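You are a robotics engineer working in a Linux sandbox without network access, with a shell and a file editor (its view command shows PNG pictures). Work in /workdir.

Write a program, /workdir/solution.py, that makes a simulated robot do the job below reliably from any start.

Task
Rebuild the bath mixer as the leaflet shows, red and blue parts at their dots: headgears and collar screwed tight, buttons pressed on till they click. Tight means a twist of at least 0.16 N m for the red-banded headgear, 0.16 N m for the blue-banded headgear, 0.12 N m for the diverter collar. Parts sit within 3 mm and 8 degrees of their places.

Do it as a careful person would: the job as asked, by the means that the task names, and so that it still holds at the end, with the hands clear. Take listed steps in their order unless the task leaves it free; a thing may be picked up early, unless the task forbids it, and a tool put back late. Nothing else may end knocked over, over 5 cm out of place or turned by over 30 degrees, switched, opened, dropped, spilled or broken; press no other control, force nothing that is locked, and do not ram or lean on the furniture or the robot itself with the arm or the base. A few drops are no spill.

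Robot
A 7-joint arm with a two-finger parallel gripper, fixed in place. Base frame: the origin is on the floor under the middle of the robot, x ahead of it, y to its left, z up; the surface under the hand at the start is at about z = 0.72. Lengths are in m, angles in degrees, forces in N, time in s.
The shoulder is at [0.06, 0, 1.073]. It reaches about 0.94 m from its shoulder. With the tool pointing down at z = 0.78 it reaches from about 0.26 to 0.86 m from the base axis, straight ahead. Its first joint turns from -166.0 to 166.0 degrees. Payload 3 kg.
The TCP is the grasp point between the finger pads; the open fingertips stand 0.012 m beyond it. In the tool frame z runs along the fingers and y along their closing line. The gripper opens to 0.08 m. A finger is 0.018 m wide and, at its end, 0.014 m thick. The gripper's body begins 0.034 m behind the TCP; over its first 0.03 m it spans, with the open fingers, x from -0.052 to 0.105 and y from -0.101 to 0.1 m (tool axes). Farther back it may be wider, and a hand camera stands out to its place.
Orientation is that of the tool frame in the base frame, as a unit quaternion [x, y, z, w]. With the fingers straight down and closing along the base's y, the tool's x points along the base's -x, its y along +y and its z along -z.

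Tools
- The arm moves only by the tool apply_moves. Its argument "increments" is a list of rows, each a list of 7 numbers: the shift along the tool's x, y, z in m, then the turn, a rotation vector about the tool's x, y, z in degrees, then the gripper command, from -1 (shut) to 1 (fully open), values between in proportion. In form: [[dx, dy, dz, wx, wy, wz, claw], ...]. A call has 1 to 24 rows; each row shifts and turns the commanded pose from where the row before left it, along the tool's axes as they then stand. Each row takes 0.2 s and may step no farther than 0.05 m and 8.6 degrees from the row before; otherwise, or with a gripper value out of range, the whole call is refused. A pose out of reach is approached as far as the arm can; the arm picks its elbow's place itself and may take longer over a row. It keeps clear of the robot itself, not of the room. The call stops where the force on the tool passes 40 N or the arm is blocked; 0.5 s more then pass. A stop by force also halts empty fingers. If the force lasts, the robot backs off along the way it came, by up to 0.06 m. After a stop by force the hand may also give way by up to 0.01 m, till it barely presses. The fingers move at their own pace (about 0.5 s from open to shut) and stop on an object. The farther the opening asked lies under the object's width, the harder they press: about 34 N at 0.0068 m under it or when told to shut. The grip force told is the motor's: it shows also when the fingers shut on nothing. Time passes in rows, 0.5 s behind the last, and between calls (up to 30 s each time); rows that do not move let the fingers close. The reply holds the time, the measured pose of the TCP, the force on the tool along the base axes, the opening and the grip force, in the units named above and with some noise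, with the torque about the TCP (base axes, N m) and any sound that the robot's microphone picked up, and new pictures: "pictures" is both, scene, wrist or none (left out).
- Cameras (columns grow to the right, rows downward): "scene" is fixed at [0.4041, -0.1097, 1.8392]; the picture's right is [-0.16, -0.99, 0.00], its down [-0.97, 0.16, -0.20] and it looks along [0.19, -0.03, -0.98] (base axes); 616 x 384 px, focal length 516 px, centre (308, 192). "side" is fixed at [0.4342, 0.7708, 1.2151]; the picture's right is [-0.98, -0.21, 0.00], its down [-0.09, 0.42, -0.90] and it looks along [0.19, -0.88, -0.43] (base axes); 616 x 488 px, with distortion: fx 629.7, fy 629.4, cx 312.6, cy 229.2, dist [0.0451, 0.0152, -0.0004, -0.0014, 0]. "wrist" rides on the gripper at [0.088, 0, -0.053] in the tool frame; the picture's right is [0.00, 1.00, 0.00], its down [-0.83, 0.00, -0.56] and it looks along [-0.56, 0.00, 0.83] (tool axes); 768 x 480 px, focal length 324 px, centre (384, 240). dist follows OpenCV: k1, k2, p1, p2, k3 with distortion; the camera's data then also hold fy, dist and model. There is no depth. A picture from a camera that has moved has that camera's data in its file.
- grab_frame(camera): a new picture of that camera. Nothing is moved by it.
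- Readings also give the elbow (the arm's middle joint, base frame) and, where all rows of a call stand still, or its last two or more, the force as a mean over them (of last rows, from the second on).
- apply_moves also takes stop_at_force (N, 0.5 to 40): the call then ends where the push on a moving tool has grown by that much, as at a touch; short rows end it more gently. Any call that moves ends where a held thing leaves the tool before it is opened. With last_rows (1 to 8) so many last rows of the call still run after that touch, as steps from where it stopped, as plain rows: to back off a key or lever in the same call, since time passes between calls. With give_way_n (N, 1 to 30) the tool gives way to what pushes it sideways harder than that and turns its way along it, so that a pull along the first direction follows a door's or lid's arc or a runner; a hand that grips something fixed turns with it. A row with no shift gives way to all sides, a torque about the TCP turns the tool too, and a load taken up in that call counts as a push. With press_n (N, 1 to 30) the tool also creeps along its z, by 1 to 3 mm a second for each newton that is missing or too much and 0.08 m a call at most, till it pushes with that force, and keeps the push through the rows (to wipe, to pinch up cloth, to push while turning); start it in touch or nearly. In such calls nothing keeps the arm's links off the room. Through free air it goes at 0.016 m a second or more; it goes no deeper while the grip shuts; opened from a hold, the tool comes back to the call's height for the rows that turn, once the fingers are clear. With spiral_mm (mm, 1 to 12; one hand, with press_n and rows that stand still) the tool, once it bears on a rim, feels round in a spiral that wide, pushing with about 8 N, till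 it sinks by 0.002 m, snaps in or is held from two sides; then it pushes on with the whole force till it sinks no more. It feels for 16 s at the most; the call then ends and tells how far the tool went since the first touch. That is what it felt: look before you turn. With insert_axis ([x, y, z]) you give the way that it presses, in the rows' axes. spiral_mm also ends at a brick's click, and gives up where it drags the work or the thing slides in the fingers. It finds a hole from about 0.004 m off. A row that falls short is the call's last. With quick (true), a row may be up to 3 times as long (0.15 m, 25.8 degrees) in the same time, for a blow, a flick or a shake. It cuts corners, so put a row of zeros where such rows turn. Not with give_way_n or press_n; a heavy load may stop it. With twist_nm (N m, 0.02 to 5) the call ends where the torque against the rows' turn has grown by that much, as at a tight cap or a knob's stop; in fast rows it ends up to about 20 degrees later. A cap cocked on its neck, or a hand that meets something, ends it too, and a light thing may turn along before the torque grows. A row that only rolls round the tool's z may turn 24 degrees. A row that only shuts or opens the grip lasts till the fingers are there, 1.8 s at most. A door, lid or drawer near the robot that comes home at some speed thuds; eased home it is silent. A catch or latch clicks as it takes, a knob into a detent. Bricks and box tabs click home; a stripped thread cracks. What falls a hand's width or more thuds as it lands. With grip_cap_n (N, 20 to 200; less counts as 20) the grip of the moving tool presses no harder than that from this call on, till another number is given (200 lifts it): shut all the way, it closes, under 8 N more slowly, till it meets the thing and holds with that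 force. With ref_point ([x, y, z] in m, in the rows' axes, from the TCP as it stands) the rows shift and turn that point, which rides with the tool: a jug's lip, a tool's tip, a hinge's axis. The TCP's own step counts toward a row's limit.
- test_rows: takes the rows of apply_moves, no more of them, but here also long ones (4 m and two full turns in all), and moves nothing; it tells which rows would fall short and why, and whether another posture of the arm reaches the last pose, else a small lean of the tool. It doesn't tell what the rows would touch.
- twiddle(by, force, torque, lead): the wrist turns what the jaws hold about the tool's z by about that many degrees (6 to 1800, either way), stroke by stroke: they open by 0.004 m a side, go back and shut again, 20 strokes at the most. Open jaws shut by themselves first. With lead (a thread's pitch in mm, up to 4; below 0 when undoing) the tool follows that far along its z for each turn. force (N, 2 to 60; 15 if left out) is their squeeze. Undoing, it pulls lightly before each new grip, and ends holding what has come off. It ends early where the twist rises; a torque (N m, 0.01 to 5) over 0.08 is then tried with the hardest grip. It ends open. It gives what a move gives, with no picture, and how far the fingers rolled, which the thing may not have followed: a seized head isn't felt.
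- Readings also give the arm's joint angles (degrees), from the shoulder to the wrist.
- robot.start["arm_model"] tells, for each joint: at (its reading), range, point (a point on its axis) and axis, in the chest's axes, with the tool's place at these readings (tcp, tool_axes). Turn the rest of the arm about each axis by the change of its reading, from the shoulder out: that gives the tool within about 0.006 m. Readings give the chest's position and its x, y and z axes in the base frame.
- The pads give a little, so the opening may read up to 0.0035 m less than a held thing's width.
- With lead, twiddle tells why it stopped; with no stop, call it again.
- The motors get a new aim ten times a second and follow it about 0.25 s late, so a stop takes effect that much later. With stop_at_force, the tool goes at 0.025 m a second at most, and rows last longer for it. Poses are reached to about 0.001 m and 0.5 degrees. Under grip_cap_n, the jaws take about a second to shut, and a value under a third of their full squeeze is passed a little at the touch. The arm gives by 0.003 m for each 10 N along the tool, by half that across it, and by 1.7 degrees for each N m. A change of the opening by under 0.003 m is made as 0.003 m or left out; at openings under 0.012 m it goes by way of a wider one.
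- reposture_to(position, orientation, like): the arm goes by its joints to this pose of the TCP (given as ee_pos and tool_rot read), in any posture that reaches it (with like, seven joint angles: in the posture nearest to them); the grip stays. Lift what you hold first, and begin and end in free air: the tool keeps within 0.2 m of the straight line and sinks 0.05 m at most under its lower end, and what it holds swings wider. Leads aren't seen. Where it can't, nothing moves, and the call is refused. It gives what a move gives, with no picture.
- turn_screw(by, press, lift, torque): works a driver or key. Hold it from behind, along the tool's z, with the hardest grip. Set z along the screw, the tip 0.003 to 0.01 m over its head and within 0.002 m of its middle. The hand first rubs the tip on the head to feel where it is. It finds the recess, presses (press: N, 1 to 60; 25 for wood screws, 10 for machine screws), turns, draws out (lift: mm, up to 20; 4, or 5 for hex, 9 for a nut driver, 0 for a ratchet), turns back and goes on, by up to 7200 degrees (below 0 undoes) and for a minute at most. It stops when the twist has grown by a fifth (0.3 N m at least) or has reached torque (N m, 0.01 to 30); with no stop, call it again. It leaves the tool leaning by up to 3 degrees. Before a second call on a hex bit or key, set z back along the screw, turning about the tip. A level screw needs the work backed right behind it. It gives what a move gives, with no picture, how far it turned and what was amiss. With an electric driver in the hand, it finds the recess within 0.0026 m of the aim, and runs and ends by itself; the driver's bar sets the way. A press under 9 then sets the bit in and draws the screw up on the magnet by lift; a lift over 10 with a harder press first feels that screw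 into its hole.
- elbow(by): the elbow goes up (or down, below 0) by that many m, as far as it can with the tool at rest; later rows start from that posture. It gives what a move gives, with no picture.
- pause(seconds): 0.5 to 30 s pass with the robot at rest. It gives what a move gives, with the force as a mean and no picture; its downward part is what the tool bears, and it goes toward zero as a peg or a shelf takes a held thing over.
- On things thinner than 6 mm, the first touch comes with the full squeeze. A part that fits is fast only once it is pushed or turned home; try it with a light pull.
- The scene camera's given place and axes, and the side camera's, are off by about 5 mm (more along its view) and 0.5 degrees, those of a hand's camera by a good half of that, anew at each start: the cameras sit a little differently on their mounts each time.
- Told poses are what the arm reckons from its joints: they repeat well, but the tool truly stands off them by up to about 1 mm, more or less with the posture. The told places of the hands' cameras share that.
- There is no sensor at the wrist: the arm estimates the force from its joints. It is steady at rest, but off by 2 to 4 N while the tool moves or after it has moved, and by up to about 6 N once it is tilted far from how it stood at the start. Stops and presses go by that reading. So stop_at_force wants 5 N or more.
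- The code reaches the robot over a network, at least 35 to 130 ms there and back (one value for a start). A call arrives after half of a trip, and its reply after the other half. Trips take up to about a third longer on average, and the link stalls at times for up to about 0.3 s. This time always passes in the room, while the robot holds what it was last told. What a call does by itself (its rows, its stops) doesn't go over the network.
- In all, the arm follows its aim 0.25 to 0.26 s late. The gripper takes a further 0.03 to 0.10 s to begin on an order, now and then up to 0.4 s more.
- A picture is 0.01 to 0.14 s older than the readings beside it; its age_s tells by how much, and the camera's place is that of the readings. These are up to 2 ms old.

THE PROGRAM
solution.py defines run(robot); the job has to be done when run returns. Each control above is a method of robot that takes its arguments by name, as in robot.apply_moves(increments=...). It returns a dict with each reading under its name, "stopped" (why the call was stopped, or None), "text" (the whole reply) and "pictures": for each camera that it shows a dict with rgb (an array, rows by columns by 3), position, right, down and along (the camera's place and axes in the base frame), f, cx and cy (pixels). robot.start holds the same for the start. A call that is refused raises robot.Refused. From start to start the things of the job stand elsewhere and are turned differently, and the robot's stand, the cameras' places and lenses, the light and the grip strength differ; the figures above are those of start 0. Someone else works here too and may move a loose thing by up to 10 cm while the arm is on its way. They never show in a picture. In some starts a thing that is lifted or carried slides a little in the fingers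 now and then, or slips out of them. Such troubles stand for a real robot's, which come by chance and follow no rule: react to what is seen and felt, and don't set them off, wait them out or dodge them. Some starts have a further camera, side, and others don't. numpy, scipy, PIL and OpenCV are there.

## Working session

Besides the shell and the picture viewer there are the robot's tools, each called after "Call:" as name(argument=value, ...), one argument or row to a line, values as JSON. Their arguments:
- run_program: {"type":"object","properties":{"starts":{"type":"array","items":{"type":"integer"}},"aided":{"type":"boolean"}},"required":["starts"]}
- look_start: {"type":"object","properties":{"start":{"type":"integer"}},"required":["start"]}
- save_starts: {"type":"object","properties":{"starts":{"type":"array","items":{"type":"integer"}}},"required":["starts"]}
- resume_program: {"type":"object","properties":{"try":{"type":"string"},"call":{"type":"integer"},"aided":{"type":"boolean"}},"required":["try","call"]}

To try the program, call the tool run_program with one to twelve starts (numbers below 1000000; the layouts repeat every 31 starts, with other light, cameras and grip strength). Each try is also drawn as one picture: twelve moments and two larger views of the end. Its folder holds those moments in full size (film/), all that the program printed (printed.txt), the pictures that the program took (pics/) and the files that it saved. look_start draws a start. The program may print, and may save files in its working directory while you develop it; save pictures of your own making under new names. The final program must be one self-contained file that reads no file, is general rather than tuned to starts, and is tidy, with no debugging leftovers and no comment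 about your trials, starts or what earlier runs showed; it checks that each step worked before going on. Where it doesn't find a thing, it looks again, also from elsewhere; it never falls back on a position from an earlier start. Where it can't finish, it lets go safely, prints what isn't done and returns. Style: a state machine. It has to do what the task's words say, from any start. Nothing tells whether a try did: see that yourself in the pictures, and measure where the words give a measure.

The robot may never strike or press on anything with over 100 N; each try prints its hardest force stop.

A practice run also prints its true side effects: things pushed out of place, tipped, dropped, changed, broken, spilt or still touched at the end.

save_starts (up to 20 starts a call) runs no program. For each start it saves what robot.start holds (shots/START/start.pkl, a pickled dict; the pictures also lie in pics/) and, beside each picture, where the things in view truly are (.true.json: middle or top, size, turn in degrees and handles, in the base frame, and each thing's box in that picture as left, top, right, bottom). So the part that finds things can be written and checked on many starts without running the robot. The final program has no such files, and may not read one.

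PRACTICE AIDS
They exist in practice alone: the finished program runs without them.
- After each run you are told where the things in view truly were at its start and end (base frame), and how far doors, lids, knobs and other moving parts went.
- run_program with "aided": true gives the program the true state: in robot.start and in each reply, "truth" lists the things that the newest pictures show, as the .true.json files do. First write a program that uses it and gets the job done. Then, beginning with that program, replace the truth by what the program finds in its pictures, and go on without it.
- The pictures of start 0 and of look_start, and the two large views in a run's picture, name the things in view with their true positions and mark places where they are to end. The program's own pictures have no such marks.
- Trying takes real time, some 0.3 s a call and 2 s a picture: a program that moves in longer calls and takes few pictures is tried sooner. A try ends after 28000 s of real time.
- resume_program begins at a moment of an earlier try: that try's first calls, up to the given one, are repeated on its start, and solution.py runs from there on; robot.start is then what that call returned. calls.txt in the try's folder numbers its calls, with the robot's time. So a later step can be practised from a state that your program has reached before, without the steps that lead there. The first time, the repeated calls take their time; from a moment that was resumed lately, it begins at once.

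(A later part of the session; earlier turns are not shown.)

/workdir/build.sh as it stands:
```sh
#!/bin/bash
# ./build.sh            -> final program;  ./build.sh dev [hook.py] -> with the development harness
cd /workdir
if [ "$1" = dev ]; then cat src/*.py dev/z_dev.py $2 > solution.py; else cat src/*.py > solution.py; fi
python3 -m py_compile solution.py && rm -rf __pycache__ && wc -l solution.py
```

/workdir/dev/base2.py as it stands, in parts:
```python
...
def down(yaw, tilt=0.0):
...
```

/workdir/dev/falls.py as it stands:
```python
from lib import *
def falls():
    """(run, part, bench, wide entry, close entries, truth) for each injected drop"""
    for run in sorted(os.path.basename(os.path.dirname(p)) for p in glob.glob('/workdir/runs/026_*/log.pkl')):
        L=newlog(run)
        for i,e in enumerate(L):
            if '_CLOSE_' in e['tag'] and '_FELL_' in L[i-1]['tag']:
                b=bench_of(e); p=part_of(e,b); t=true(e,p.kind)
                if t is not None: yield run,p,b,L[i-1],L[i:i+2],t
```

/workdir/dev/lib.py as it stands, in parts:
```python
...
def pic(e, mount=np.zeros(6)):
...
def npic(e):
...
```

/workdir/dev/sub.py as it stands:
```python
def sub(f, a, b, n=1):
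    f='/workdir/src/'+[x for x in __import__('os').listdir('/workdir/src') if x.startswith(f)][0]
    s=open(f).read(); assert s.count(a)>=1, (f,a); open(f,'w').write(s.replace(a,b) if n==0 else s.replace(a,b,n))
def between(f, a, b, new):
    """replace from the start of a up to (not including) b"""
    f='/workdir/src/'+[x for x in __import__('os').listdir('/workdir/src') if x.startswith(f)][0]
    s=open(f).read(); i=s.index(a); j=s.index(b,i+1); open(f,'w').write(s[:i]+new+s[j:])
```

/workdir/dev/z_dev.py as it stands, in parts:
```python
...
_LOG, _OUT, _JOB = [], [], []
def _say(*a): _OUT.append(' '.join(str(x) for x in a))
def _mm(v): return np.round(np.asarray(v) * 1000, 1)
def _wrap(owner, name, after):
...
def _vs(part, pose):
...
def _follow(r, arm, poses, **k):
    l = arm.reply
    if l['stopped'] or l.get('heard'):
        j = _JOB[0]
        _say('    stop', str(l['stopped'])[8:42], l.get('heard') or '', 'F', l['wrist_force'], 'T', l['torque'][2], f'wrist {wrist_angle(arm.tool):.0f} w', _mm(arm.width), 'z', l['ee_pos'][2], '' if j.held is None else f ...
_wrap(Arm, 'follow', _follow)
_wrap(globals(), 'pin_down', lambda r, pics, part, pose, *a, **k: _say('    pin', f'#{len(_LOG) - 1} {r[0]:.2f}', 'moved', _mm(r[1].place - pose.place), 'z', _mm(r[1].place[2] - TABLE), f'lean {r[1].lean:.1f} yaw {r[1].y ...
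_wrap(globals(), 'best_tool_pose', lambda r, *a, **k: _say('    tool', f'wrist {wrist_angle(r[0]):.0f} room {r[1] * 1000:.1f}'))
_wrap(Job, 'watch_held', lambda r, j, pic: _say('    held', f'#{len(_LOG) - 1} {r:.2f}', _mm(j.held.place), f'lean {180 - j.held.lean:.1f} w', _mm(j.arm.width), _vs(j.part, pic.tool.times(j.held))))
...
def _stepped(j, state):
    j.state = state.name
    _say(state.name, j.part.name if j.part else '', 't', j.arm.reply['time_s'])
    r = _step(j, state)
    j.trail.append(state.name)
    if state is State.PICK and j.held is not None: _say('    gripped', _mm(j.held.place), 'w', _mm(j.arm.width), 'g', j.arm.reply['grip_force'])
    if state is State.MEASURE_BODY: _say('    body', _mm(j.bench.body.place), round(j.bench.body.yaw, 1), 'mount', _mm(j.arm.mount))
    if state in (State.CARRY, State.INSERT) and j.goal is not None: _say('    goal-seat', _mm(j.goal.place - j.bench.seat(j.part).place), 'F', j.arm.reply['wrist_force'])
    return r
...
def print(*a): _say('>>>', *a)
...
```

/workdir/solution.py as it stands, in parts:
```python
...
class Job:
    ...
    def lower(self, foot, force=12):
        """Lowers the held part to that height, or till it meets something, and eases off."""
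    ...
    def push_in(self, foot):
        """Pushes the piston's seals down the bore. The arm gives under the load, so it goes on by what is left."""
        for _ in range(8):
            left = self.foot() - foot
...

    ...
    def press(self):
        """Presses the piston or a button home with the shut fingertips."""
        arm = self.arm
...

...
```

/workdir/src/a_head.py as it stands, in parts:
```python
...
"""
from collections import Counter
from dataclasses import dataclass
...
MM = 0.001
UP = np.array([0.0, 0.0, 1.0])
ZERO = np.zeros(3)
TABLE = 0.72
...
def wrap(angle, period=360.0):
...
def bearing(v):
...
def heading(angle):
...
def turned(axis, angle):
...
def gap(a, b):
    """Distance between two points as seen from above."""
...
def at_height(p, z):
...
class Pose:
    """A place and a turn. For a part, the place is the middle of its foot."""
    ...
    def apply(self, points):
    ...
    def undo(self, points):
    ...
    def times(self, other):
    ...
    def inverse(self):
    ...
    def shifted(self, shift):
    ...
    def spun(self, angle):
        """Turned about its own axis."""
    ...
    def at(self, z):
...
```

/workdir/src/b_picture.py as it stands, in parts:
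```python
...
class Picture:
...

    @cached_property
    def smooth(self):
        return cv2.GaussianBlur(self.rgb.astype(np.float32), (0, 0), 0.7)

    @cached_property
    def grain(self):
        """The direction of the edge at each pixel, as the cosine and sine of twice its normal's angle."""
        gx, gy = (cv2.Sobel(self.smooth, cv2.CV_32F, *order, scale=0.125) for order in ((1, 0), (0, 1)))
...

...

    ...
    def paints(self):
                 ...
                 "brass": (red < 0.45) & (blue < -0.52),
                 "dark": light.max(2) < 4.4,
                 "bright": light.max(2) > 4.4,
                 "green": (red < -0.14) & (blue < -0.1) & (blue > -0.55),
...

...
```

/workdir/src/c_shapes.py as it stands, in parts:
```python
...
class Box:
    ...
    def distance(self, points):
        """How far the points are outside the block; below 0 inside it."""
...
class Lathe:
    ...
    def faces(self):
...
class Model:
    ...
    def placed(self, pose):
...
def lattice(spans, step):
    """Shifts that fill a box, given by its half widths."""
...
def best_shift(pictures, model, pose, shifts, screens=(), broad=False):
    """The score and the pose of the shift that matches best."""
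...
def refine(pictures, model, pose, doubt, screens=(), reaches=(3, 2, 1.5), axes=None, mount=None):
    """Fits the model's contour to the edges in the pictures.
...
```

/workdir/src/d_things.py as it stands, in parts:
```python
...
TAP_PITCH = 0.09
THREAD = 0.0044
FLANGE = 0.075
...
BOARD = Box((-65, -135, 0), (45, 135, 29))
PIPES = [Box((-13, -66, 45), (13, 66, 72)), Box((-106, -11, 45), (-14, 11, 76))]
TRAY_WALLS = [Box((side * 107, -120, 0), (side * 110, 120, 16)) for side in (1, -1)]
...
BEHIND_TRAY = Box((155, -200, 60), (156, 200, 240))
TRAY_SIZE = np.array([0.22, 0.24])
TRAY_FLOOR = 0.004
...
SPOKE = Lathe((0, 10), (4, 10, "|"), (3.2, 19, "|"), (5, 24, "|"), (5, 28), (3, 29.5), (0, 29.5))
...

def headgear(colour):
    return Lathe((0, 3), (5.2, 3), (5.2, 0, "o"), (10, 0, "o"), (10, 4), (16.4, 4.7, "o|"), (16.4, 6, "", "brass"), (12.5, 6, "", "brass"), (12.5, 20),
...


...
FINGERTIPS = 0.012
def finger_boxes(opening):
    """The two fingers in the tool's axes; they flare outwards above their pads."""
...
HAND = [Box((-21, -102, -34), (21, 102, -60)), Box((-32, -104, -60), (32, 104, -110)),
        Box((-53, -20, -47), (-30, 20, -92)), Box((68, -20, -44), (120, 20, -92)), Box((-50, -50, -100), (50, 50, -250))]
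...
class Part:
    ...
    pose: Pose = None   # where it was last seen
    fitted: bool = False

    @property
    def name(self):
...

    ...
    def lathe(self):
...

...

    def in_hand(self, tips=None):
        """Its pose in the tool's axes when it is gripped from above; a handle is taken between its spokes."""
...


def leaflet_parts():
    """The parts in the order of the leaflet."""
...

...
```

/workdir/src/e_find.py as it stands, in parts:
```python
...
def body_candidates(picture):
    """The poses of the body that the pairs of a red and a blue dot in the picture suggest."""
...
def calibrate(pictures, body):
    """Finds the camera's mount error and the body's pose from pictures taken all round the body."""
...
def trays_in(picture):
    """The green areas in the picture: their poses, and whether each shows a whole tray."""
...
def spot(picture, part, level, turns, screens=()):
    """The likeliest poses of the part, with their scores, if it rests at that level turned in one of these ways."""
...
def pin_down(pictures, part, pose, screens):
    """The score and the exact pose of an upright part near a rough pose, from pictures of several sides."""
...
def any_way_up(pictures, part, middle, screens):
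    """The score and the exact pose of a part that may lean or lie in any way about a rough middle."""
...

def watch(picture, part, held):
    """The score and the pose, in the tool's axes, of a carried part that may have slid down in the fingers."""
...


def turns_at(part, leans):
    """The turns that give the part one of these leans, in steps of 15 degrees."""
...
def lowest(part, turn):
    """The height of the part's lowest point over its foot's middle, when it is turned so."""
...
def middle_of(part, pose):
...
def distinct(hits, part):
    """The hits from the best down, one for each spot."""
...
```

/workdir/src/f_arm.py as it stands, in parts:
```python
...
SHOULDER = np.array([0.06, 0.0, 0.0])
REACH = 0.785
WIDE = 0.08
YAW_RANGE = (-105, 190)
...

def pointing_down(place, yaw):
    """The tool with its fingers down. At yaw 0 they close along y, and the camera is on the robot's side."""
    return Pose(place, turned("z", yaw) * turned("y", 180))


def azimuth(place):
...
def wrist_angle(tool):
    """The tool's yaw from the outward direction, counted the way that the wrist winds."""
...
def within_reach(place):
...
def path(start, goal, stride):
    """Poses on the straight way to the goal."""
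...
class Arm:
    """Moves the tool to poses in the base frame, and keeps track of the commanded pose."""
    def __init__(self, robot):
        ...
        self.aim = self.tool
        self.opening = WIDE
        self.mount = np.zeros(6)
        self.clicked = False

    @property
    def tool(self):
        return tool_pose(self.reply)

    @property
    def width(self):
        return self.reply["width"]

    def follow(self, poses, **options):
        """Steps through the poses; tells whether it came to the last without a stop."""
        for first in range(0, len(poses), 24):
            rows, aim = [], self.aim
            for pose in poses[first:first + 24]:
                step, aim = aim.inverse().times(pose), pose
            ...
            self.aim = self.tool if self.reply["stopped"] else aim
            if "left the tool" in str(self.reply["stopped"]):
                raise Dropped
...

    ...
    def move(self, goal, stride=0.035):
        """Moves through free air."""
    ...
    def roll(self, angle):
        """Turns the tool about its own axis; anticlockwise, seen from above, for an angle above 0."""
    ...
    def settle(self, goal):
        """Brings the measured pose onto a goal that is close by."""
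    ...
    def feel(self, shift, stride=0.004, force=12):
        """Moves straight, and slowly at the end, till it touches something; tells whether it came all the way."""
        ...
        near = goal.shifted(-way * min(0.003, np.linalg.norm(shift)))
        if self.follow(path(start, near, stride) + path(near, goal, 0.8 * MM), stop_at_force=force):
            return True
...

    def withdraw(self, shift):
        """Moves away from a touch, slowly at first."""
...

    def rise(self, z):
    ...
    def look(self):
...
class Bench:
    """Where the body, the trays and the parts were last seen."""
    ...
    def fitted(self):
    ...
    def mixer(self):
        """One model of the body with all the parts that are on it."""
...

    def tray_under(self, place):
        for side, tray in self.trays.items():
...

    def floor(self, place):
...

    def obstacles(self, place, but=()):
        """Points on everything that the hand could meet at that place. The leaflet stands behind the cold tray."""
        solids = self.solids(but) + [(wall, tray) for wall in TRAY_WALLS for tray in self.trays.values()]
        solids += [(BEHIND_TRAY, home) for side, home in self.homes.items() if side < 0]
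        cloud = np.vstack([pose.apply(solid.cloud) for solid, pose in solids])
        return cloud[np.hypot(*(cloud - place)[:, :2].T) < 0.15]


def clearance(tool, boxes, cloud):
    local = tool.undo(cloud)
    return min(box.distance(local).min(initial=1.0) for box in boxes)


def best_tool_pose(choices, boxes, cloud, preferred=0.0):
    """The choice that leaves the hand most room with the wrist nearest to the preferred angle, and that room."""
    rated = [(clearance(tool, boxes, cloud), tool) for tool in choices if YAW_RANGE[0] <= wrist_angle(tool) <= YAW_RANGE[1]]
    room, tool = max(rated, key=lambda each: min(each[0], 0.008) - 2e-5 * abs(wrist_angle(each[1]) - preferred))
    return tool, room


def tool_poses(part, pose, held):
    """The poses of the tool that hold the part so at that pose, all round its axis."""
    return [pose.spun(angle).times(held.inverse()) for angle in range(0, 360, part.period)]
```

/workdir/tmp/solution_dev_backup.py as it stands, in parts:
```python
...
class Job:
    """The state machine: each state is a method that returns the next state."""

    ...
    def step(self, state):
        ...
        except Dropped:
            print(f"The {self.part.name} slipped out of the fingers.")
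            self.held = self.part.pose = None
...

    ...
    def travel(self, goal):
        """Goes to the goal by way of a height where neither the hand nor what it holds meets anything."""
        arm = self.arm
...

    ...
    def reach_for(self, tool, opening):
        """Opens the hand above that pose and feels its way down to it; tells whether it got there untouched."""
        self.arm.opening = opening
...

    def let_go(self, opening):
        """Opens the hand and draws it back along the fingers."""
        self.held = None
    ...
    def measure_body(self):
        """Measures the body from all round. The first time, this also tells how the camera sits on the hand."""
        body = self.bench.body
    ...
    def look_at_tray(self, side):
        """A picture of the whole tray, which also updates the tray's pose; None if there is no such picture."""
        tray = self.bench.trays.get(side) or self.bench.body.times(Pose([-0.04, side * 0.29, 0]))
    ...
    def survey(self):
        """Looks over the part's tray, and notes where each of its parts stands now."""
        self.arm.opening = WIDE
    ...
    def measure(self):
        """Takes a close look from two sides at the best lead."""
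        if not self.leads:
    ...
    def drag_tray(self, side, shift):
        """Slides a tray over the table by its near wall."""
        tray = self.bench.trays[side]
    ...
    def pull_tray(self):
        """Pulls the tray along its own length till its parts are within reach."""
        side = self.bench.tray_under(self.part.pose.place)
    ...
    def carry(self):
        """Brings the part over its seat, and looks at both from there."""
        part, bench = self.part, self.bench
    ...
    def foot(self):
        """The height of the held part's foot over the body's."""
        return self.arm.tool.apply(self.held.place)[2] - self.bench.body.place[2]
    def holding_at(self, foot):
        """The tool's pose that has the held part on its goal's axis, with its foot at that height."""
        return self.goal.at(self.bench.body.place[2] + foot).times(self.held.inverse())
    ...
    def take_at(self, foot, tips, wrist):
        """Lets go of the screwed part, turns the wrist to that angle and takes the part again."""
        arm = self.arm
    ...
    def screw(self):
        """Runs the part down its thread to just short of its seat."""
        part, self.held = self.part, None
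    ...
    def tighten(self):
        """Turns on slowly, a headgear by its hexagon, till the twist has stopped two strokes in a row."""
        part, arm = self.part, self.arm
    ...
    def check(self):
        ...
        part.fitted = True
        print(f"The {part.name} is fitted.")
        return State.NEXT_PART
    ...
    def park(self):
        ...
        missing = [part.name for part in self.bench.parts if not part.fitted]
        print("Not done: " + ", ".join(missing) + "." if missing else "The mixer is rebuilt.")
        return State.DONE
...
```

```bash
cd /workdir && cp -r src tmp/src_before_recovery && ./py - <<'EOF'
from sub import *
sub('b','"dark": light.max(2) < 4.4','"dark": light.max(2) < 4.65'); sub('b','"bright": light.max(2) > 4.4','"bright": light.max(2) > 4.65')
sub('c','''    @cached_property
    def cloud(self):
        """Points on the block's faces."""''','''    @cached_property
    def corners(self):
        return np.array(list(product(*zip(self.low, self.high))))

    @cached_property
    def cloud(self):
        """Points on the block's faces."""''')
sub('d','''    fitted: bool = False
''','''    strayed: bool = False
    fitted: bool = False
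''')
between('d','    @property\n    def radius(self):\n        return SPOKE','    @property\n    def leans','')
between('d','    def in_hand(self','def leaflet_parts','''    @property
    def in_hand(self):
        """Its pose in the tool's axes when it is gripped from above; a handle is taken between its spokes."""
        return Pose((self.tips + FINGERTIPS) * UP, turned("y", 180) * turned("z", 45 if self.kind == "handle" else 0))

    def comes_to_rest(self, lean):
        """The lean that it takes when it is let go at this one; None if that is not sure."""
        if lean < np.degrees(np.arctan2(self.lathe.radius, 0.6 * self.lathe.height)):
            return 0
        return next((rest for rest in self.leans if abs(lean - rest) < 12), None)


''')
sub('f','''def pointing_down(place, yaw):
    """The tool with its fingers down. At yaw 0 they close along y, and the camera is on the robot's side."""
    return Pose(place, turned("z", yaw) * turned("y", 180))
''','''def pointing_down(place, yaw, tilt=0):
    """The tool with its fingers down. At yaw 0 they close along y, and the camera is on the robot's side.

    A tilt is about the closing line; above 0 it raises the camera.
    """
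    return Pose(place, turned("z", yaw) * turned("y", 180 + tilt))
''')
sub('f','''        self.opening = WIDE
        self.mount = np.zeros(6)
        self.clicked = False
''','''        self.opening = WIDE
        self.held = None            # the pose of a carried part, in the tool's axes
        self.mount = np.zeros(6)    # how far the camera sits off its told place
        self.clicked = False
''')
sub('f','''if "left the tool" in str(self.reply["stopped"]):''','''if self.held is not None and "left the tool" in str(self.reply["stopped"]):''')
sub('f','''        if self.follow(path(start, near, stride)''','''        if np.linalg.norm(shift) < 0.1 * MM or self.follow(path(start, near, stride)''')
between('f','        if np.linalg.norm(shift) < 0.1 * MM or','    def withdraw','''        steps = path(start, near, stride) + path(near, goal, 0.8 * MM)
        if np.linalg.norm(shift) < 0.1 * MM or self.follow(steps, stop_at_force=force):
            return True
        self.aim = start.shifted(way * ((self.tool.place - start.place) @ way))
        return False

    def ease_off(self):
        """Ends a downward push."""
        self.follow([self.aim.at(max(self.aim.place[2], self.tool.place[2]))])

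''')
s=open('src/f_arm.py').read(); i=s.index('    def obstacles(self')
open('src/f_arm.py','w').write(s[:i]+'''    def obstacles(self, place, but=()):
        """Points on everything that the hand could meet at that place. The leaflet stands behind the cold tray."""
        solids = self.solids(but) + [(wall, tray) for wall in TRAY_WALLS for tray in self.trays.values()]
        solids += [(BEHIND_TRAY, home) for side, home in self.homes.items() if side < 0]
        cloud = np.vstack([pose.apply(solid.cloud) for solid, pose in solids])
        return cloud[np.hypot(*(cloud - place)[:, :2].T) < 0.17]

    def bare_spot(self, part):
        """The place on the table in front of the board where the hand has most room to tilt."""
        def room(place):
            cloud, tcp = self.obstacles(place, [part]), place + 0.015 * UP
            return min(clearance(pointing_down(tcp, azimuth(place) + 90, tilt), HAND, cloud) for tilt in (STEEP, -25))

        spots = [self.body.apply([x, y, 0]) for x in (-0.21, -0.23, -0.25) for y in (0, 0.05, -0.05)]
        return max(spots, key=lambda place: min(room(place), 0.02))


# ---------------------------------------------------------------- choosing poses for the hand

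PLAY = 0.008
STEEP = 55
Grip = namedtuple("Grip", "tool width opening cost")


def clearance(tool, boxes, cloud):
    local = tool.undo(cloud)
    return min(box.distance(local).min(initial=1.0) for box in boxes)


def underside(tool, boxes):
    return min(tool.apply(box.corners)[:, 2].min() for box in boxes)


def merit(tool, boxes, cloud, wrist=0.0):
    """How good a pose is: by the room that it leaves, by its reach, and by the wrist's nearness to that angle."""
    if not YAW_RANGE[0] <= wrist_angle(tool) <= YAW_RANGE[1]:
        return -1.0
    room, overreach = clearance(tool, boxes, cloud), gap(tool.apply(-0.21 * UP), SHOULDER) - REACH
    return min(room, 0.008) + 2 * min(room - 0.003, 0) - max(overreach, 0) - 2e-5 * abs(wrist_angle(tool) - wrist)


def tool_poses(part, pose, held):
    """The poses of the tool that hold the part so at that pose, all round its axis."""
    return [pose.spun(angle).times(held.inverse()) for angle in range(0, 360, part.period)]


def holds(part):
    """The ways to take the part as it rests: the tool's pose, the width between the fingers and a cost.

    A part that has fallen over is taken from above to be moved, and from aslant where it can then be stood up.
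    """
    pose = part.pose
    if pose.lean < 45:
        yield from ((tool, part.width, 0) for tool in tool_poses(part, pose, part.in_hand))
    if pose.lean > 8 and part.kind != "handle":
        waist = pose.apply(min(part.tips + 0.006, part.lathe.height - 0.002) * UP)
        sideways = azimuth(waist) + 90
        top = sideways if pose.lean > 165 else bearing(pose.axis)
        for turn in range(0, 360, 30 if pose.lean > 165 else 180):
            yield pointing_down(waist + 0.006 * UP, top + turn), part.width, 0.02
        if 60 < pose.lean < 120:
            for turn in (90, -90):
                yield pointing_down(middle_of(part, pose) + 0.006 * UP, top + turn), part.lathe.height, 0.03
        if pose.lean > 60 and abs(wrap(top - sideways)) < 30 and gap(waist, SHOULDER) < 0.6:
            yield pointing_down(waist, top, STEEP).times(Pose(-0.006 * UP)), part.width, 0


def grips(part, floor):
    """The holds with a wide and with a narrow opening, each raised till the hand clears the floor."""
    for (tool, width, cost), play in product(holds(part), (PLAY, PLAY / 2)):
        opening = min(width + 2 * play, WIDE)
        lift = max(floor + 0.8 * MM - underside(tool, HAND + finger_boxes(opening)), 0)
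        yield Grip(tool.shifted(lift * UP), width, opening, cost + lift + 0.006 * (play < PLAY))


def placings(part, held, spot):
    """The poses of the tool that set the held part on the table at that spot, each with a cost.

    The more upright it comes to rest, the better; a part that is left lying should point sideways.
    """
    sideways = azimuth(spot) + 90
    turns = [(sideways, tilt) for tilt in range(-45, STEEP + 1, 2)] + [(sideways + turn, 0) for turn in (0, 90, -90, -180)]
    for yaw, tilt in turns:
        turn = pointing_down(spot, yaw, tilt).turn * held.turn
        pose = Pose(spot - lowest(part, turn) * UP, turn)
        tool, rest = pose.times(held.inverse()), part.comes_to_rest(pose.lean)
        sunk = spot[2] - min(underside(tool, HAND) - 0.004, underside(tool, finger_boxes(part.width)))
        if sunk < 0.002 or tilt == 0:
            astray = abs(wrap(bearing(pose.axis) - sideways)) if rest and rest < 180 else 0
            yield (200 if rest is None else rest + 0.3 * abs(pose.lean - rest)) + 0.1 * astray, tool.shifted(max(sunk, 0) * UP)
''')
sub('a','from collections import Counter','from collections import Counter, namedtuple')
EOF
cat > src/g_job.py <<'EOF'


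# ---------------------------------------------------------------- the job

class State(Enum):
    FIND_BODY = auto()
    MEASURE_BODY = auto()
    NEXT_PART = auto()
    SURVEY = auto()
    SEARCH = auto()
    MEASURE = auto()
    PULL_TRAY = auto()
    PICK = auto()
    PUT_DOWN = auto()
    CARRY = auto()
    INSERT = auto()
    PRESS = auto()
    SCREW = auto()
    TIGHTEN = auto()
    UNSCREW = auto()
    CHECK = auto()
    GIVE_UP = auto()
    RETURN_TRAYS = auto()
    PARK = auto()
    DONE = auto()


PATIENCE = 20
AFTER_PATIENCE = {State.GIVE_UP: State.RETURN_TRAYS, State.RETURN_TRAYS: State.PARK, State.PARK: State.DONE}
AFTER_BLOCK = {State.PULL_TRAY: State.SURVEY, State.PICK: State.SEARCH, State.PUT_DOWN: State.SEARCH,
               State.INSERT: State.CHECK, State.SCREW: State.TIGHTEN}
OVERVIEW = 0.92
CLEAR = 0.805


class Job:
    """The state machine: each state is a method that returns the next state."""

    def __init__(self, robot):
        self.arm = Arm(robot)
        self.bench = Bench()
        self.calibrated = False
        self.visits = Counter()     # how often each state has run for the part in work
        self.part = None            # the part in work
        self.leads = []             # the poses where it may be
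        self.lookouts = []          # the places and wrist angles from which it is yet to be sought
        self.misses = []            # the grips that have failed on it
        self.goal = None            # where it is to sit, as seen from close by
        self.fast = False           # whether it has been felt to be tight or heard to click

    def run(self):
        state = State.FIND_BODY
        while state is not State.DONE:
            self.visits[state] += 1
            state = self.step(state) if self.visits[state] <= PATIENCE else AFTER_PATIENCE.get(state, State.GIVE_UP)
        missing = [part.name for part in self.bench.parts if not part.fitted]
        print("Not done: " + ", ".join(missing) + "." if missing else "The mixer is rebuilt.")

    def step(self, state):
        arm = self.arm
        try:
            try:
                return getattr(self, state.name.lower())()
            except (Blocked, arm.robot.Refused):
                print(f"A move was stopped in {state.name}.")
                if arm.held is None:
                    arm.grip(max(arm.opening, arm.width + 0.008))
                arm.feel(0.03 * UP, force=20)
                return AFTER_BLOCK.get(state, state) if arm.held is None else state
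        except Dropped:
            print(f"The {self.part.name} slipped out of the fingers.")
            arm.held, self.part.strayed = None, True
            arm.grip(self.part.width + 2 * PLAY)
            self.seek_from(arm.tool.place)
            return State.CHECK if gap(arm.tool.place, self.bench.seat(self.part).place) < 0.02 else State.SEARCH

    # ------------------------------------------------------------ getting about

    def hang(self, tool):
        """How far the hand, or what it holds, reaches down below the TCP."""
        low = underside(tool, HAND + finger_boxes(self.arm.opening))
        if self.arm.held is not None:
            pose = tool.times(self.arm.held)
            low = min(low, pose.place[2] + lowest(self.part, pose.turn))
        return tool.place[2] - low

    def has_room(self, tools):
        cloud, boxes = self.bench.obstacles(tools[0].place), HAND + finger_boxes(self.arm.opening)
        return all(clearance(tool, boxes, cloud) > 0.01 for tool in tools)

    def travel(self, goal):
        """Goes to the goal by way of a height where neither the hand nor what it holds meets anything."""
        arm = self.arm
        if arm.held is None and gap(arm.aim.place, goal.place) < 0.01 and arm.aim.place[2] > CLEAR:
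            if self.has_room(path(arm.aim, goal, 0.02)):
                return arm.move(goal)
        level = max(self.bench.top + max(self.hang(arm.aim), self.hang(goal)) + 0.012, goal.place[2])
        arm.rise(level)
        arm.move(goal.at(level))
        if level > goal.place[2] + MM:
            arm.move(goal, 0.02)

    def look_from(self, place, yaw):
        self.travel(pointing_down(within_reach(place), yaw))
        return self.arm.look()

    def look_round(self, place, z, angles=(-85, 85)):
        """Pictures of a place from several sides, from as near, as low and as far apart as leaves the hand room."""
        place, outward = within_reach(at_height(place, z)), azimuth(place)
        for back, share, lift in product((0, 0.05, 0.1, 0.2), (1, 0.7, 0.45, 0.2), np.arange(0, 0.07, 0.01)):
            views = [pointing_down(place + lift * UP - back * heading(outward), outward + share * angle) for angle in angles]
            if self.has_room([views[0], *path(views[0], views[-1], 1)]):
                break
        if wrist_angle(self.arm.aim) > 0:
            views.reverse()
        self.travel(views[0])
        pictures = [self.arm.look()]
        for view in views[1:]:
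            self.arm.roll(wrist_angle(view) - wrist_angle(self.arm.aim))
            pictures.append(self.arm.look())
        return pictures

    def reach_for(self, tool, opening):
        """Opens the hand above that pose and feels its way down to it; tells whether it got there untouched."""
        arm, near = self.arm, tool.shifted(-0.03 * tool.axis)
        arm.opening = opening
        self.travel(near.at(max(near.place[2], CLEAR + 0.005)))
        if not all(arm.feel(goal.place - arm.aim.place) for goal in (near, tool)):
            return False
        arm.settle(tool)
        return True

    def let_go(self, opening):
        """Opens the hand and draws it back along the fingers."""
        self.arm.held = None
        self.arm.grip(opening)
        self.arm.withdraw(-0.03 * self.arm.aim.axis)

    # ------------------------------------------------------------ the body

    def find_body(self):
        for radius, angle in ((0.5, 0), (0.42, 30), (0.6, -30)):
            for direction in (20, -15, 55, -50, 90):
                picture = self.look_from(SHOULDER + radius * heading(direction) + 1.0 * UP, direction + angle)
                for self.bench.body in body_candidates(picture):
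                    return State.MEASURE_BODY
        return State.GIVE_UP

    def measure_body(self):
        """Measures the body from all round. The first time, this also tells how the camera sits on the hand."""
        body = self.bench.body
        pictures = [self.look_from(body.apply([-0.03, 0, 0.25]), body.yaw)]
        body = min(body_candidates(pictures[0]), key=lambda seen: gap(seen.place, body.place), default=None)
        if body is None:
            return State.FIND_BODY
        self.bench.body = body
        if self.calibrated:
            pictures += self.look_round(body.place, OVERVIEW, (-50, 50))
            body = refine(pictures, self.bench.mixer(), body.at(TABLE), [0.005, 0.005, MM, 0, 0, 2], reaches=(4, 3, 2, 1.5))
        else:
            pictures += self.look_round(body.place, TABLE + 0.14, (-80, -30, 30, 80))
            for side in (1, -1):
                pictures += self.look_round(body.apply([0, side * TAP_PITCH, 0]), TABLE + 0.13, (-60, 60))
            self.arm.mount, body = calibrate(pictures, body)
        if self.bench.mixer().score(pictures, body) < (0.35 if self.calibrated else 0.55):
            return State.MEASURE_BODY
        self.bench.body, self.calibrated = body, True
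        return State.NEXT_PART if self.arm.held is None else State.CARRY

    # ------------------------------------------------------------ finding the next part

    def next_part(self):
        self.part = next((part for part in self.bench.parts if not part.fitted), None)
        if self.part is None:
            return State.RETURN_TRAYS
        self.visits, self.misses = Counter(), []
        self.seek_from(self.bench.tray(self.part.tray).place)
        return State.SURVEY

    def seek_from(self, place):
        """Plans where a search is to look: round that place first, then ever farther off, then all again askew."""
        grid = [self.bench.body.apply([x, y, 0]) for x in (-0.05, -0.24) for y in (0, 0.2, -0.2, 0.4, -0.4)]
        grid.sort(key=lambda other: gap(other, place))
        self.lookouts = [(place, angle) for angle in (0, 80, -80)] + [(other, angle) for angle in (0, 60) for other in grid]

    def look_at_tray(self, side):
        """A picture of the whole tray, which also updates the tray's pose; None if there is no such picture."""
        tray = self.bench.tray(side)
        for height, angle in ((0, 0), (0, 0), (0.05, 0), (0.1, 25), (0.1, -25)):
            picture = self.look_from(at_height(tray.apply([-0.035, 0, 0]), OVERVIEW + height), tray.yaw + angle)
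            seen, whole = min(trays_in(picture), key=lambda each: gap(each[0].place, tray.place), default=(tray, False))
            if gap(seen.place, tray.place) < 0.2:
                tray = seen if whole else Pose(seen.place, tray.turn)
                if whole:
                    self.bench.trays[side] = tray
                    self.bench.homes.setdefault(side, tray)
                    return picture
        return None

    def survey(self):
        """Looks over the part's tray, and notes where each of its parts stands now."""
        self.arm.opening = WIDE
        picture = self.look_at_tray(self.part.tray)
        if picture is None:
            return State.SEARCH
        loose = [part for part in self.bench.parts if part.tray == self.part.tray and not part.fitted]
        found = survey(picture, loose, self.bench.screens(picture.tool.place, loose))
        for part, poses in found.items():
            part.pose = poses[0] if poses else part.pose
        self.leads = found[self.part][:2]
        return State.MEASURE

    def search(self):
        """Looks for a part that has strayed and may rest in any way, on the table, in a tray or on the board."""
        part, bench = self.part, self.bench
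        self.arm.opening, part.pose, part.strayed = WIDE, None, True
        while self.lookouts:
            place, angle = self.lookouts.pop(0)
            picture = self.look_round(place, OVERVIEW - 0.03, [angle])[0]
            hits = [(score, pose) for level in (TABLE + TRAY_FLOOR / 2, TABLE + BOARD.high[2])
                    for score, pose in spot(picture, part, level, turns_at(part, part.leans), bench.solids())
                    if score > 0.2 and abs(bench.floor(pose.place) - level) < 0.005]
            self.leads = [pose for _, pose in distinct(hits, part)[:2]]
            if self.leads:
                return State.MEASURE
        return State.GIVE_UP

    def measure(self):
        """Takes a close look from two sides at the best lead."""
        if not self.leads:
            return State.SEARCH
        part, bench = self.part, self.bench
        lead = part.pose = self.leads.pop(0)
        middle = middle_of(part, lead)
        if gap(middle, SHOULDER) > REACH and bench.tray_under(middle) is not None:
            return State.PULL_TRAY
        self.arm.opening = WIDE
        pictures = self.look_round(middle, max(TABLE + 0.1, middle[2] + part.lathe.height / 2 + 0.035))
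        screens = bench.screens(middle, [part])
        score, pose = pin_down(pictures, part, lead, screens)
        if part.strayed or self.misses or score < 0.45:
            score, pose = any_way_up(pictures, part, middle, screens)
        if score < 0.36:
            part.pose = None
            return State.MEASURE
        part.pose = pose
        self.seek_from(middle_of(part, pose))
        return State.PICK

    # ------------------------------------------------------------ the trays

    def drag_tray(self, side, shift):
        """Slides a tray over the table by its near wall."""
        tray, boxes = self.bench.trays[side], HAND + finger_boxes(0.022)
        places = [tray.apply([0.0015 - TRAY_SIZE[0] / 2, y, 0.021]) for y in (0, 0.02, -0.02, 0.04, -0.04)]
        cloud = np.vstack([pose.apply(solid.cloud) for solid, pose in self.bench.solids()])
        tool = max((pointing_down(place, tray.yaw + angle) for place in places for angle in (90, -90)),
                   key=lambda tool: merit(tool, boxes, cloud, 90 * side))
        if self.reach_for(tool, 0.022):
            self.arm.grip(0)
            if 0.001 < self.arm.width < 0.006:
                self.arm.feel(shift, 0.005, force=20)
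                self.bench.shift_tray(side, at_height(self.arm.tool.place - tool.place, 0))
        self.let_go(0.022)

    def pull_tray(self):
        """Pulls the tray along its own length till its parts are within reach."""
        part, bench = self.part, self.bench
        side = bench.tray_under(middle_of(part, part.pose))
        way = -heading(bench.trays[side].yaw - 2 * side)
        places = [middle_of(other, other.pose) for other in bench.parts_in(side)]
        length = 0.02
        while max(gap(place + length * way, SHOULDER) for place in places) > REACH - 0.008 and length < 0.15:
            length += 0.005
        self.drag_tray(side, length * way)
        self.leads = [part.pose]
        return State.MEASURE if part.strayed else State.SURVEY

    def return_trays(self):
        """Pushes each tray back till it is seen where it stood."""
        self.arm.opening = WIDE
        for side, home in self.bench.homes.items():
            if self.look_at_tray(side) and gap(self.bench.trays[side].place, home.place) > 0.012:
                self.drag_tray(side, home.place - self.bench.trays[side].place)
                return State.RETURN_TRAYS
        return State.PARK

    # ------------------------------------------------------------ picking and carrying

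    def best_grip(self):
        """The grip that leaves the hand most room and is unlike those that have failed; None if there is no room."""
        part, bench = self.part, self.bench
        middle = middle_of(part, part.pose)
        cloud = bench.obstacles(middle, [part])

        def worth(grip):
            failures = sum(gap(miss.place, grip.tool.place) < 0.004 and abs(miss.matrix[:, 1] @ grip.tool.matrix[:, 1]) > 0.85
                           for miss in self.misses)
            return merit(grip.tool, HAND + finger_boxes(grip.opening) + finger_boxes(grip.width), cloud) - grip.cost - 0.012 * failures

        grip = max(grips(part, bench.floor(middle)), key=worth, default=None)
        return grip if grip and clearance(grip.tool, HAND, cloud) > 0 else None

    def pick(self):
        """Feels its way round the part, looks whether it is still there, grips it and lifts it free."""
        part, arm, grip = self.part, self.arm, self.best_grip()
        if grip is None:
            return State.SEARCH
        screens = self.bench.screens(part.pose.place, [part])
        if self.reach_for(grip.tool, grip.opening):
            score, _ = best_shift([arm.look()], part.model, part.pose, lattice([0.0015, 0.0015, 0], 0.5 * MM), screens)
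            if score > 0.22:
                arm.grip(0)
                picture = arm.look()
                held = picture.tool.inverse().times(part.pose)
                square = held.lean > 172
                if abs(arm.width - grip.width) < 0.003 or (not square and arm.width > 0.7 * grip.width):
                    arm.held = gripped(picture, part, held, screens) if square else held
                    if arm.feel(0.025 * UP, force=15):
                        part.pose = None
                        return State.CARRY if square else State.PUT_DOWN
        self.misses.append(grip.tool)
        self.let_go(grip.opening)
        return State.SEARCH if part.strayed else State.SURVEY

    def put_down(self):
        """Sets the part down on the bare table, as upright as the hand can turn it, to be taken anew."""
        part, arm = self.part, self.arm
        _, tool = min(placings(part, arm.held, self.bench.bare_spot(part)), key=first)
        self.travel(tool.shifted(0.05 * UP))
        arm.feel(tool.place - arm.aim.place, 0.002, force=9)
        arm.ease_off()
        pose, part.strayed = arm.tool.times(arm.held), True
        self.leads = [pose]
        self.seek_from(pose.place)
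        self.let_go(arm.width + 2 * PLAY)
        return State.MEASURE

    def holds_well(self, picture):
        """Looks how the part sits in the fingers now; tells whether that is clear."""
        if self.arm.width < 0.3 * self.part.width:
            raise Dropped
        score, self.arm.held = watch(picture, self.part, self.arm.held)
        return score > 0.12

    def carry(self):
        """Brings the part over its seat, and looks at both from there."""
        part, arm, bench = self.part, self.arm, self.bench
        seat, boxes = bench.seat(part), HAND + finger_boxes(part.width + 2 * PLAY)
        cloud = bench.obstacles(seat.place, [part])
        tool = max(tool_poses(part, seat.shifted(0.003 * UP), arm.held),
                   key=lambda tool: merit(tool, boxes, cloud, 40 if part.twist else 0))
        spin = tool.times(arm.held).turn
        self.travel(Pose(at_height(seat.place, bench.top + 0.012), spin).times(arm.held.inverse()))
        picture = arm.look()
        if not self.holds_well(picture):
            return State.PUT_DOWN
        screens = part.model.placed(picture.tool.times(arm.held)) + [(box, bench.body) for box in PIPES]
        body = refine([picture], bench.mixer(), bench.body, [MM, MM, 0, 0, 0, 0.5], screens)
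        if bench.mixer().score([picture], body, screens) < 0.25 or gap(body.place, bench.body.place) > 0.003:
            return State.MEASURE_BODY
        self.goal = Pose(body.apply([0, part.side * TAP_PITCH, part.seat]), spin)
        return State.INSERT

    # ------------------------------------------------------------ fitting

    def foot(self):
        """The height of the held part's foot over the body's."""
        return self.arm.tool.apply(self.arm.held.place)[2] - self.bench.body.place[2]

    def holding_at(self, foot):
        """The tool's pose that has the held part on its goal's axis, with its foot at that height."""
        return self.goal.at(self.bench.body.place[2] + foot).times(self.arm.held.inverse())

    def line_up(self, stack, hover):
        """Brings the part close above what it goes on, and onto its axis; tells whether it sits well in the fingers."""
        arm, body = self.arm, self.bench.body
        arm.feel(self.holding_at(hover).place - arm.aim.place)
        picture = arm.look()
        if not self.holds_well(picture):
            return False
        axis = refine([picture], stack, Pose(at_height(self.goal.place, body.place[2]), body.turn),
                      [0.7 * MM, 0.7 * MM, 0, 0, 0, 0], self.part.model.placed(picture.tool.times(arm.held)), (2, 1.5))
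        self.goal = Pose(at_height(axis.place, self.goal.place[2]), self.goal.turn)
        arm.settle(self.holding_at(hover))
        return True

    def enter(self, depth, spread):
        """Lowers the part; where it catches, it tries so far to each side. Tells whether it went in."""
        arm, lined_up = self.arm, self.arm.aim
        for offset in [ZERO, ZERO] + [spread * heading(angle) for angle in (0, 180, 60, 240, 120, 300)]:
            arm.follow(path(arm.aim, lined_up.shifted(offset).at(arm.aim.place[2]), MM))
            arm.feel((depth - self.foot()) * UP, 0.002)
            arm.ease_off()
            if self.foot() < max(self.part.entered, depth + 1.7 * MM):
                return True
            arm.withdraw(0.004 * UP)
        return False

    def push_in(self, depth):
        """Pushes the piston's seals down the bore. The arm gives under the load, so it goes on by what is left."""
        for _ in range(8):
            left = self.foot() - depth
            if left < MM or not self.arm.feel(-left * UP, 0.0015, force=30) or self.arm.reply["wrist_force"][2] > 30:
                break
        self.arm.ease_off()

    def insert(self):
        """Puts the part into its place. If that fails twice, it is put down and taken anew."""
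        part, arm = self.part, self.arm
        stack, again = self.bench.stack(part.side), self.visits[State.INSERT] % 2 == 0
        hover = max(pose.place[2] + lathe.height for lathe, pose in stack.pieces) + 0.005
        if not self.line_up(stack, hover):
            return State.PUT_DOWN
        arm.clicked = self.fast = False
        depth = max(part.depth, FLANGE + FINGERTIPS - arm.held.place[2])
        if not self.enter(depth, (1.6 if again else 0.8) * MM):
            arm.feel((hover - self.foot()) * UP)
            return State.PUT_DOWN if again else State.CARRY
        if part.twist:
            arm.held = None
            return State.SCREW
        if part.kind == "piston":
            self.push_in(depth)
        self.let_go(part.width + 2 * PLAY)
        self.fast = arm.clicked
        return State.PRESS if part.kind in ("piston", "button") and not self.fast else State.CHECK

    def press(self):
        """Presses the piston or a button home with the shut fingertips."""
        arm = self.arm
        touch = self.goal.place[2] + self.part.lathe.height + FINGERTIPS
        above = pointing_down(at_height(self.goal.place, touch + 0.022), arm.aim.yaw)
        arm.move(above, 0.01)
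        arm.grip(0)
        arm.feel(-0.014 * UP, 0.003, force=33) and arm.feel(-0.025 * UP, 0.0012, force=33)
        arm.withdraw(above.place - arm.aim.place)
        self.fast = arm.clicked
        return State.CHECK

    def take_at(self, foot, tips, wrist):
        """Lets go of the screwed part, turns the wrist to that angle and takes the part again."""
        arm = self.arm
        arm.grip(2 * self.part.lathe.radius + 0.008)
        arm.roll(wrist - wrist_angle(arm.aim))
        place = at_height(self.goal.place, self.bench.body.place[2] + foot + tips + FINGERTIPS)
        arm.settle(pointing_down(place, arm.tool.yaw))
        arm.grip(0)

    def screw(self):
        """Runs the part down its thread to just short of its seat."""
        for foot in self.part.seat + THREAD * np.linspace(1, 0.2, 5):
            self.take_at(foot, self.part.tips, 100)
            self.arm.roll(-200)
        return State.TIGHTEN

    def tighten(self):
        """Turns on slowly, a headgear by its hexagon, till the twist has stopped two strokes in a row."""
        part, arm = self.part, self.arm
        stops = 0
        for _ in range(22):
            wrist = wrist_angle(arm.aim)
            self.take_at(part.seat, 0.016 if part.kind == "headgear" else part.tips, wrist + 120 * (wrist < -30))
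            free = arm.follow([arm.aim.spun(angle) for angle in np.linspace(0, 24 if stops else 60, 25)[1:]], twist_nm=part.twist)
            stops = 0 if free else stops + 1
            if stops == 2:
                break
        self.fast = stops == 2
        self.let_go(2 * part.lathe.radius + 0.008)
        return State.CHECK

    def unscrew(self):
        """Undoes a part that has not run down its thread, so that it can be started again."""
        part = self.part
        for foot in part.seat + THREAD * np.linspace(0.5, 1, 6):
            self.take_at(foot, part.tips, -100)
            self.arm.roll(200)
        self.let_go(2 * part.lathe.radius + 0.008)
        self.leads = [part.pose]
        return State.MEASURE

    def check(self):
        """Looks from two sides whether the part sits in its place, and chooses the remedy if it doesn't."""
        part, bench = self.part, self.bench
        self.arm.opening, part.pose = WIDE, bench.seat(part)
        pictures = self.look_round(part.pose.place, part.pose.place[2] + part.lathe.height + 0.035)
        bench.body = refine(pictures, bench.mixer(), bench.body, [MM, MM, 0, 0, 0, 0.3], part.model.placed(part.pose))
        seat = bench.seat(part)
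        score, part.pose = on_stack(pictures, part, seat, bench.screens(seat.place, [part]))
        if score < 0.3:
            self.seek_from(seat.place)
            return State.SEARCH
        on_axis = gap(part.pose.place, seat.place) < 0.0028 and part.pose.lean < 7
        square = part.kind != "handle" or abs(wrap(part.pose.yaw - seat.yaw, 90)) < 6
        seated = on_axis and square and part.pose.place[2] < seat.place[2] + 0.002
        if seated and (self.fast or not (part.twist or part.kind == "button")):
            part.fitted = True
            print(f"The {part.name} is fitted.")
            return State.NEXT_PART
        part.strayed, self.goal = True, seat
        if part.twist:
            return State.TIGHTEN if seated else State.UNSCREW
        return State.PRESS if on_axis and part.kind in ("piston", "button") else State.PICK

    # ------------------------------------------------------------ the end

    def give_up(self):
        if self.arm.held is not None:
            self.put_down()
        return State.RETURN_TRAYS

    def park(self):
        self.arm.rise(OVERVIEW + 0.03)
        return State.DONE


def run(robot):
    Job(robot).run()
EOF
./py - <<'EOF'
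from sub import *
sub('f','''    def tray_under(self, place):''','''    def tray(self, side):
        """The tray's pose; till it has been seen, the place beside the board where it is sought."""
        return self.trays.get(side) or self.body.times(Pose([-0.04, side * 0.29, 0]))

    def parts_in(self, side):
        return [part for part in self.parts
                if part.pose is not None and not part.fitted and self.tray_under(middle_of(part, part.pose)) == side]

    def shift_tray(self, side, shift):
        for part in self.parts_in(side):
            part.pose = part.pose.shifted(shift)
        self.trays[side] = self.trays[side].shifted(shift)

    def tray_under(self, place):''')
sub('e','''def watch(picture''','''def on_stack(pictures, part, seat, screens):
    """The score and the pose of a part that sits in its seat or is caught above it."""
    _, pose = best_shift(pictures, part.model, seat.shifted(0.013 * UP), lattice([0.0015, 0.0015, 0.0135], 1.5 * MM), screens, True)
    score, pose = max((pin_down(pictures, part, start, screens) for start in (seat, pose)), key=first)
    if score < 0.4 or pose.place[2] > seat.place[2] + 0.002:
        return any_way_up(pictures, part, middle_of(part, pose), screens)
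    return score, pose


def gripped(picture, part, held, screens):
    """The pose, in the tool's axes, of a part that the fingers have just centred between them."""
    held = Pose(held.place * [part.kind != "handle", 0, 1], held.turn)
    pose = refine([picture], part.model, picture.tool.times(held), [0, 0.5 * MM, MM, 0, 0, 2], screens, axes=picture.tool.turn)
    held = picture.tool.inverse().times(pose)
    return Pose(held.place * [1, 0, 1], held.turn)


def watch(picture''')
s=open('dev/z_dev.py').read()
s=s.replace('j.held','j.arm.held').replace("_wrap(globals(), 'best_tool_pose', lambda r, *a, **k: _say('    tool', f'wrist {wrist_angle(r[0]):.0f} room {r[1] * 1000:.1f}'))",
"_wrap(Job, 'best_grip', lambda r, j: _say('    grip', None if r is None else f'wrist {wrist_angle(r.tool):.0f} tilt {180 - r.tool.lean:.0f} open {r.opening * 1000:.0f} cost {r.cost * 1000:.1f} room {1000 * clearance(r.tool, HAND + finger_boxes(r.opening), j.bench.obstacles(r.tool.place, [j.part])):.1f}'))")
s=s.replace("_wrap(Job, 'watch_held', lambda r, j, pic: _say('    held', f'#{len(_LOG) - 1} {r:.2f}', _mm(j.arm.held.place), f'lean {180 - j.arm.held.lean:.1f} w', _mm(j.arm.width), _vs(j.part, pic.tool.times(j.arm.held))))",
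"_wrap(globals(), 'watch', lambda r, pic, part, held: _say('    held', f'#{len(_LOG) - 1} {r[0]:.2f}', _mm(r[1].place), f'lean {180 - r[1].lean:.1f} w', _mm(_JOB[0].arm.width), _vs(part, pic.tool.times(r[1]))))")
i=s.index("_wrap(globals(), 'pin_down'"); k=s.index('\n',i)
s=s[:i]+'''_DEPTH = [0]
def _fit(name):
    old = globals()[name]
    def new(pics, part, *a):
        _DEPTH[0] += 1; r = old(pics, part, *a); _DEPTH[0] -= 1
        if not _DEPTH[0]: _say('    ' + name[:3], f'#{len(_LOG) - 1} {r[0]:.2f}', 'z', _mm(r[1].place[2] - TABLE), f'lean {r[1].lean:.1f} yaw {wrap(r[1].yaw - _JOB[0].bench.body.yaw, 90):.1f}', _vs(part, r[1]))
        return r
    globals()[name] = new
for _n in ('pin_down', 'any_way_up', 'on_stack'): _fit(_n)'''+s[k:]
s=s.replace("    if state is State.MEASURE_BODY:","    if state in (State.SEARCH, State.SURVEY): _say('    leads', f'#{len(_LOG) - 1}', [_vs(j.part, p) + f' lean {p.lean:.0f}' for p in j.leads])\n    if state is State.PUT_DOWN: _say('    down', f'tilt {180 - j.arm.tool.lean:.0f} lean {j.leads[0].lean:.0f}' if j.leads else '', j.arm.reply['text'].split('joint angles: ')[1].split(']')[0])\n    if state is State.MEASURE_BODY:")
open('dev/z_dev.py','w').write(s)
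EOF
./build.sh dev; cat > dev/ev_search.py <<'EOF'
from falls import *
from multiprocessing import Pool
F=[f for f in falls() if f[5]['tilt']>5 or gap(f[5]['centre'],f[3]['last']['ee_pos'])>0.05 or hash(f[0]+f[1].name)%5==0]
def one(i):
    run,part,bench,w,c,t=F[i]; picture=npic(w); t0=time.process_time(); part.pose=None
    hits=[(score,pose) for level in (TABLE+TRAY_FLOOR/2,TABLE+BOARD.high[2]) for score,pose in spot(picture,part,level,turns_at(part,part.leans),bench.solids()) if abs(bench.floor(pose.place)-level)<0.005]
    return part.kind,t['tilt'],' '.join('%.2f/%.0f/%.0f'%(s,p.lean,1000*np.linalg.norm(middle_of(part,p)-t['centre'])) for s,p in distinct(hits,part)[:3]),time.process_time()-t0,run[4:]
if __name__=='__main__':
    for r in sorted(Pool(2).map(one,range(len(F)))): print('%s %d: %s  %.0fs %s'%r)
EOF
PYTHONHASHSEED=0 OMP_NUM_THREADS=1 ./py dev/ev_search.py
```

```text
1637 solution.py
button 0: 0.89/0/3 0.77/0/103 0.29/90/93  1s start1
button 0: 0.92/0/102 0.89/0/3 0.27/90/115  1s start8
button 81: 0.64/180/109 0.53/0/84 0.36/0/34  1s start25
button 90: 0.56/0/216 0.55/0/3 0.54/90/226  1s start7
button 180: 0.62/0/7 0.61/0/164 0.58/90/178  1s start25
button 180: 0.91/180/3 0.70/180/51 0.38/0/134  1s start21
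collar 0: 0.58/0/2 0.55/90/222 0.39/180/253  18s start25
collar 0: 0.63/0/3 0.56/90/301 0.48/90/287  21s start1
handle 0: 0.60/0/2 0.32/0/241 0.26/0/154  5s start7
handle 0: 0.65/0/2 0.28/0/237 0.25/0/237  4s start3
handle 140: 0.36/0/238 0.32/0/238 0.29/0/226  4s start25
handle 170: 0.58/0/4 0.28/0/33 0.22/0/200  2s start8
headgear 0: 0.73/0/3 0.06/103/129 -0.06/103/146  2s start16
headgear 0: 0.77/0/2 0.21/103/26  2s start21
headgear 26: 0.30/103/21 0.18/0/2 0.04/103/147  2s start3
headgear 85: 0.36/103/7 -0.02/103/13  2s start8
headgear 103: 0.47/103/2 -0.20/103/17 -0.21/103/18  2s start7
headgear 113: 0.46/103/9 0.06/103/20 -0.11/103/13  2s start22
jumper 103: 0.46/103/277  2s start7
jumper 103: 0.52/103/3 0.37/103/304 0.29/103/274  2s start21
jumper 155: 0.45/103/230 0.44/103/324 0.30/103/331  2s start16
piston 0: 0.63/0/3 0.38/95/343 0.17/95/22  3s start21
piston 95: 0.52/95/2 0.13/95/14 -0.02/0/124  4s start3
piston 95: 0.54/95/2 0.29/95/355 -0.16/95/252  6s start22
piston 95: 0.57/95/4 0.45/95/194 -0.07/95/311  9s start1
piston 95: 0.67/95/257 0.60/95/288 0.44/95/232  5s start25
ring 0: 0.68/0/11 0.08/0/103 -0.18/0/126  0s start1
ring 0: 0.85/0/3 -0.04/0/64 -0.06/0/82  0s start8
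ring 0: 0.94/0/11 0.20/0/269 0.10/0/261  0s start7
ring 168: 0.88/0/6 0.14/0/97 0.05/0/124  0s start3
ring 180: 0.93/0/2 -0.01/0/109 -0.07/0/30  0s start22
shroud 0: 0.49/90/70 0.45/130/78 0.40/90/40  7s start3
shroud 0: 0.62/90/320 0.47/90/36 0.47/130/11  7s start7
shroud 0: 0.65/130/77 0.52/180/257 0.43/130/8  28s start7
shroud 0: 0.85/130/239 0.67/130/248 0.64/130/249  50s start16
shroud 86: 0.56/90/176 0.53/0/162 0.50/130/174  17s start25
shroud 128: 0.71/130/2 0.56/90/97 0.53/90/141  25s start3
shroud 131: 0.60/130/138 0.52/130/159  12s start1
shroud 131: 0.78/130/2 0.60/130/12 0.52/180/16  10s start21
shroud 180: 0.84/180/2 0.73/130/203 0.72/130/17  10s start25
```

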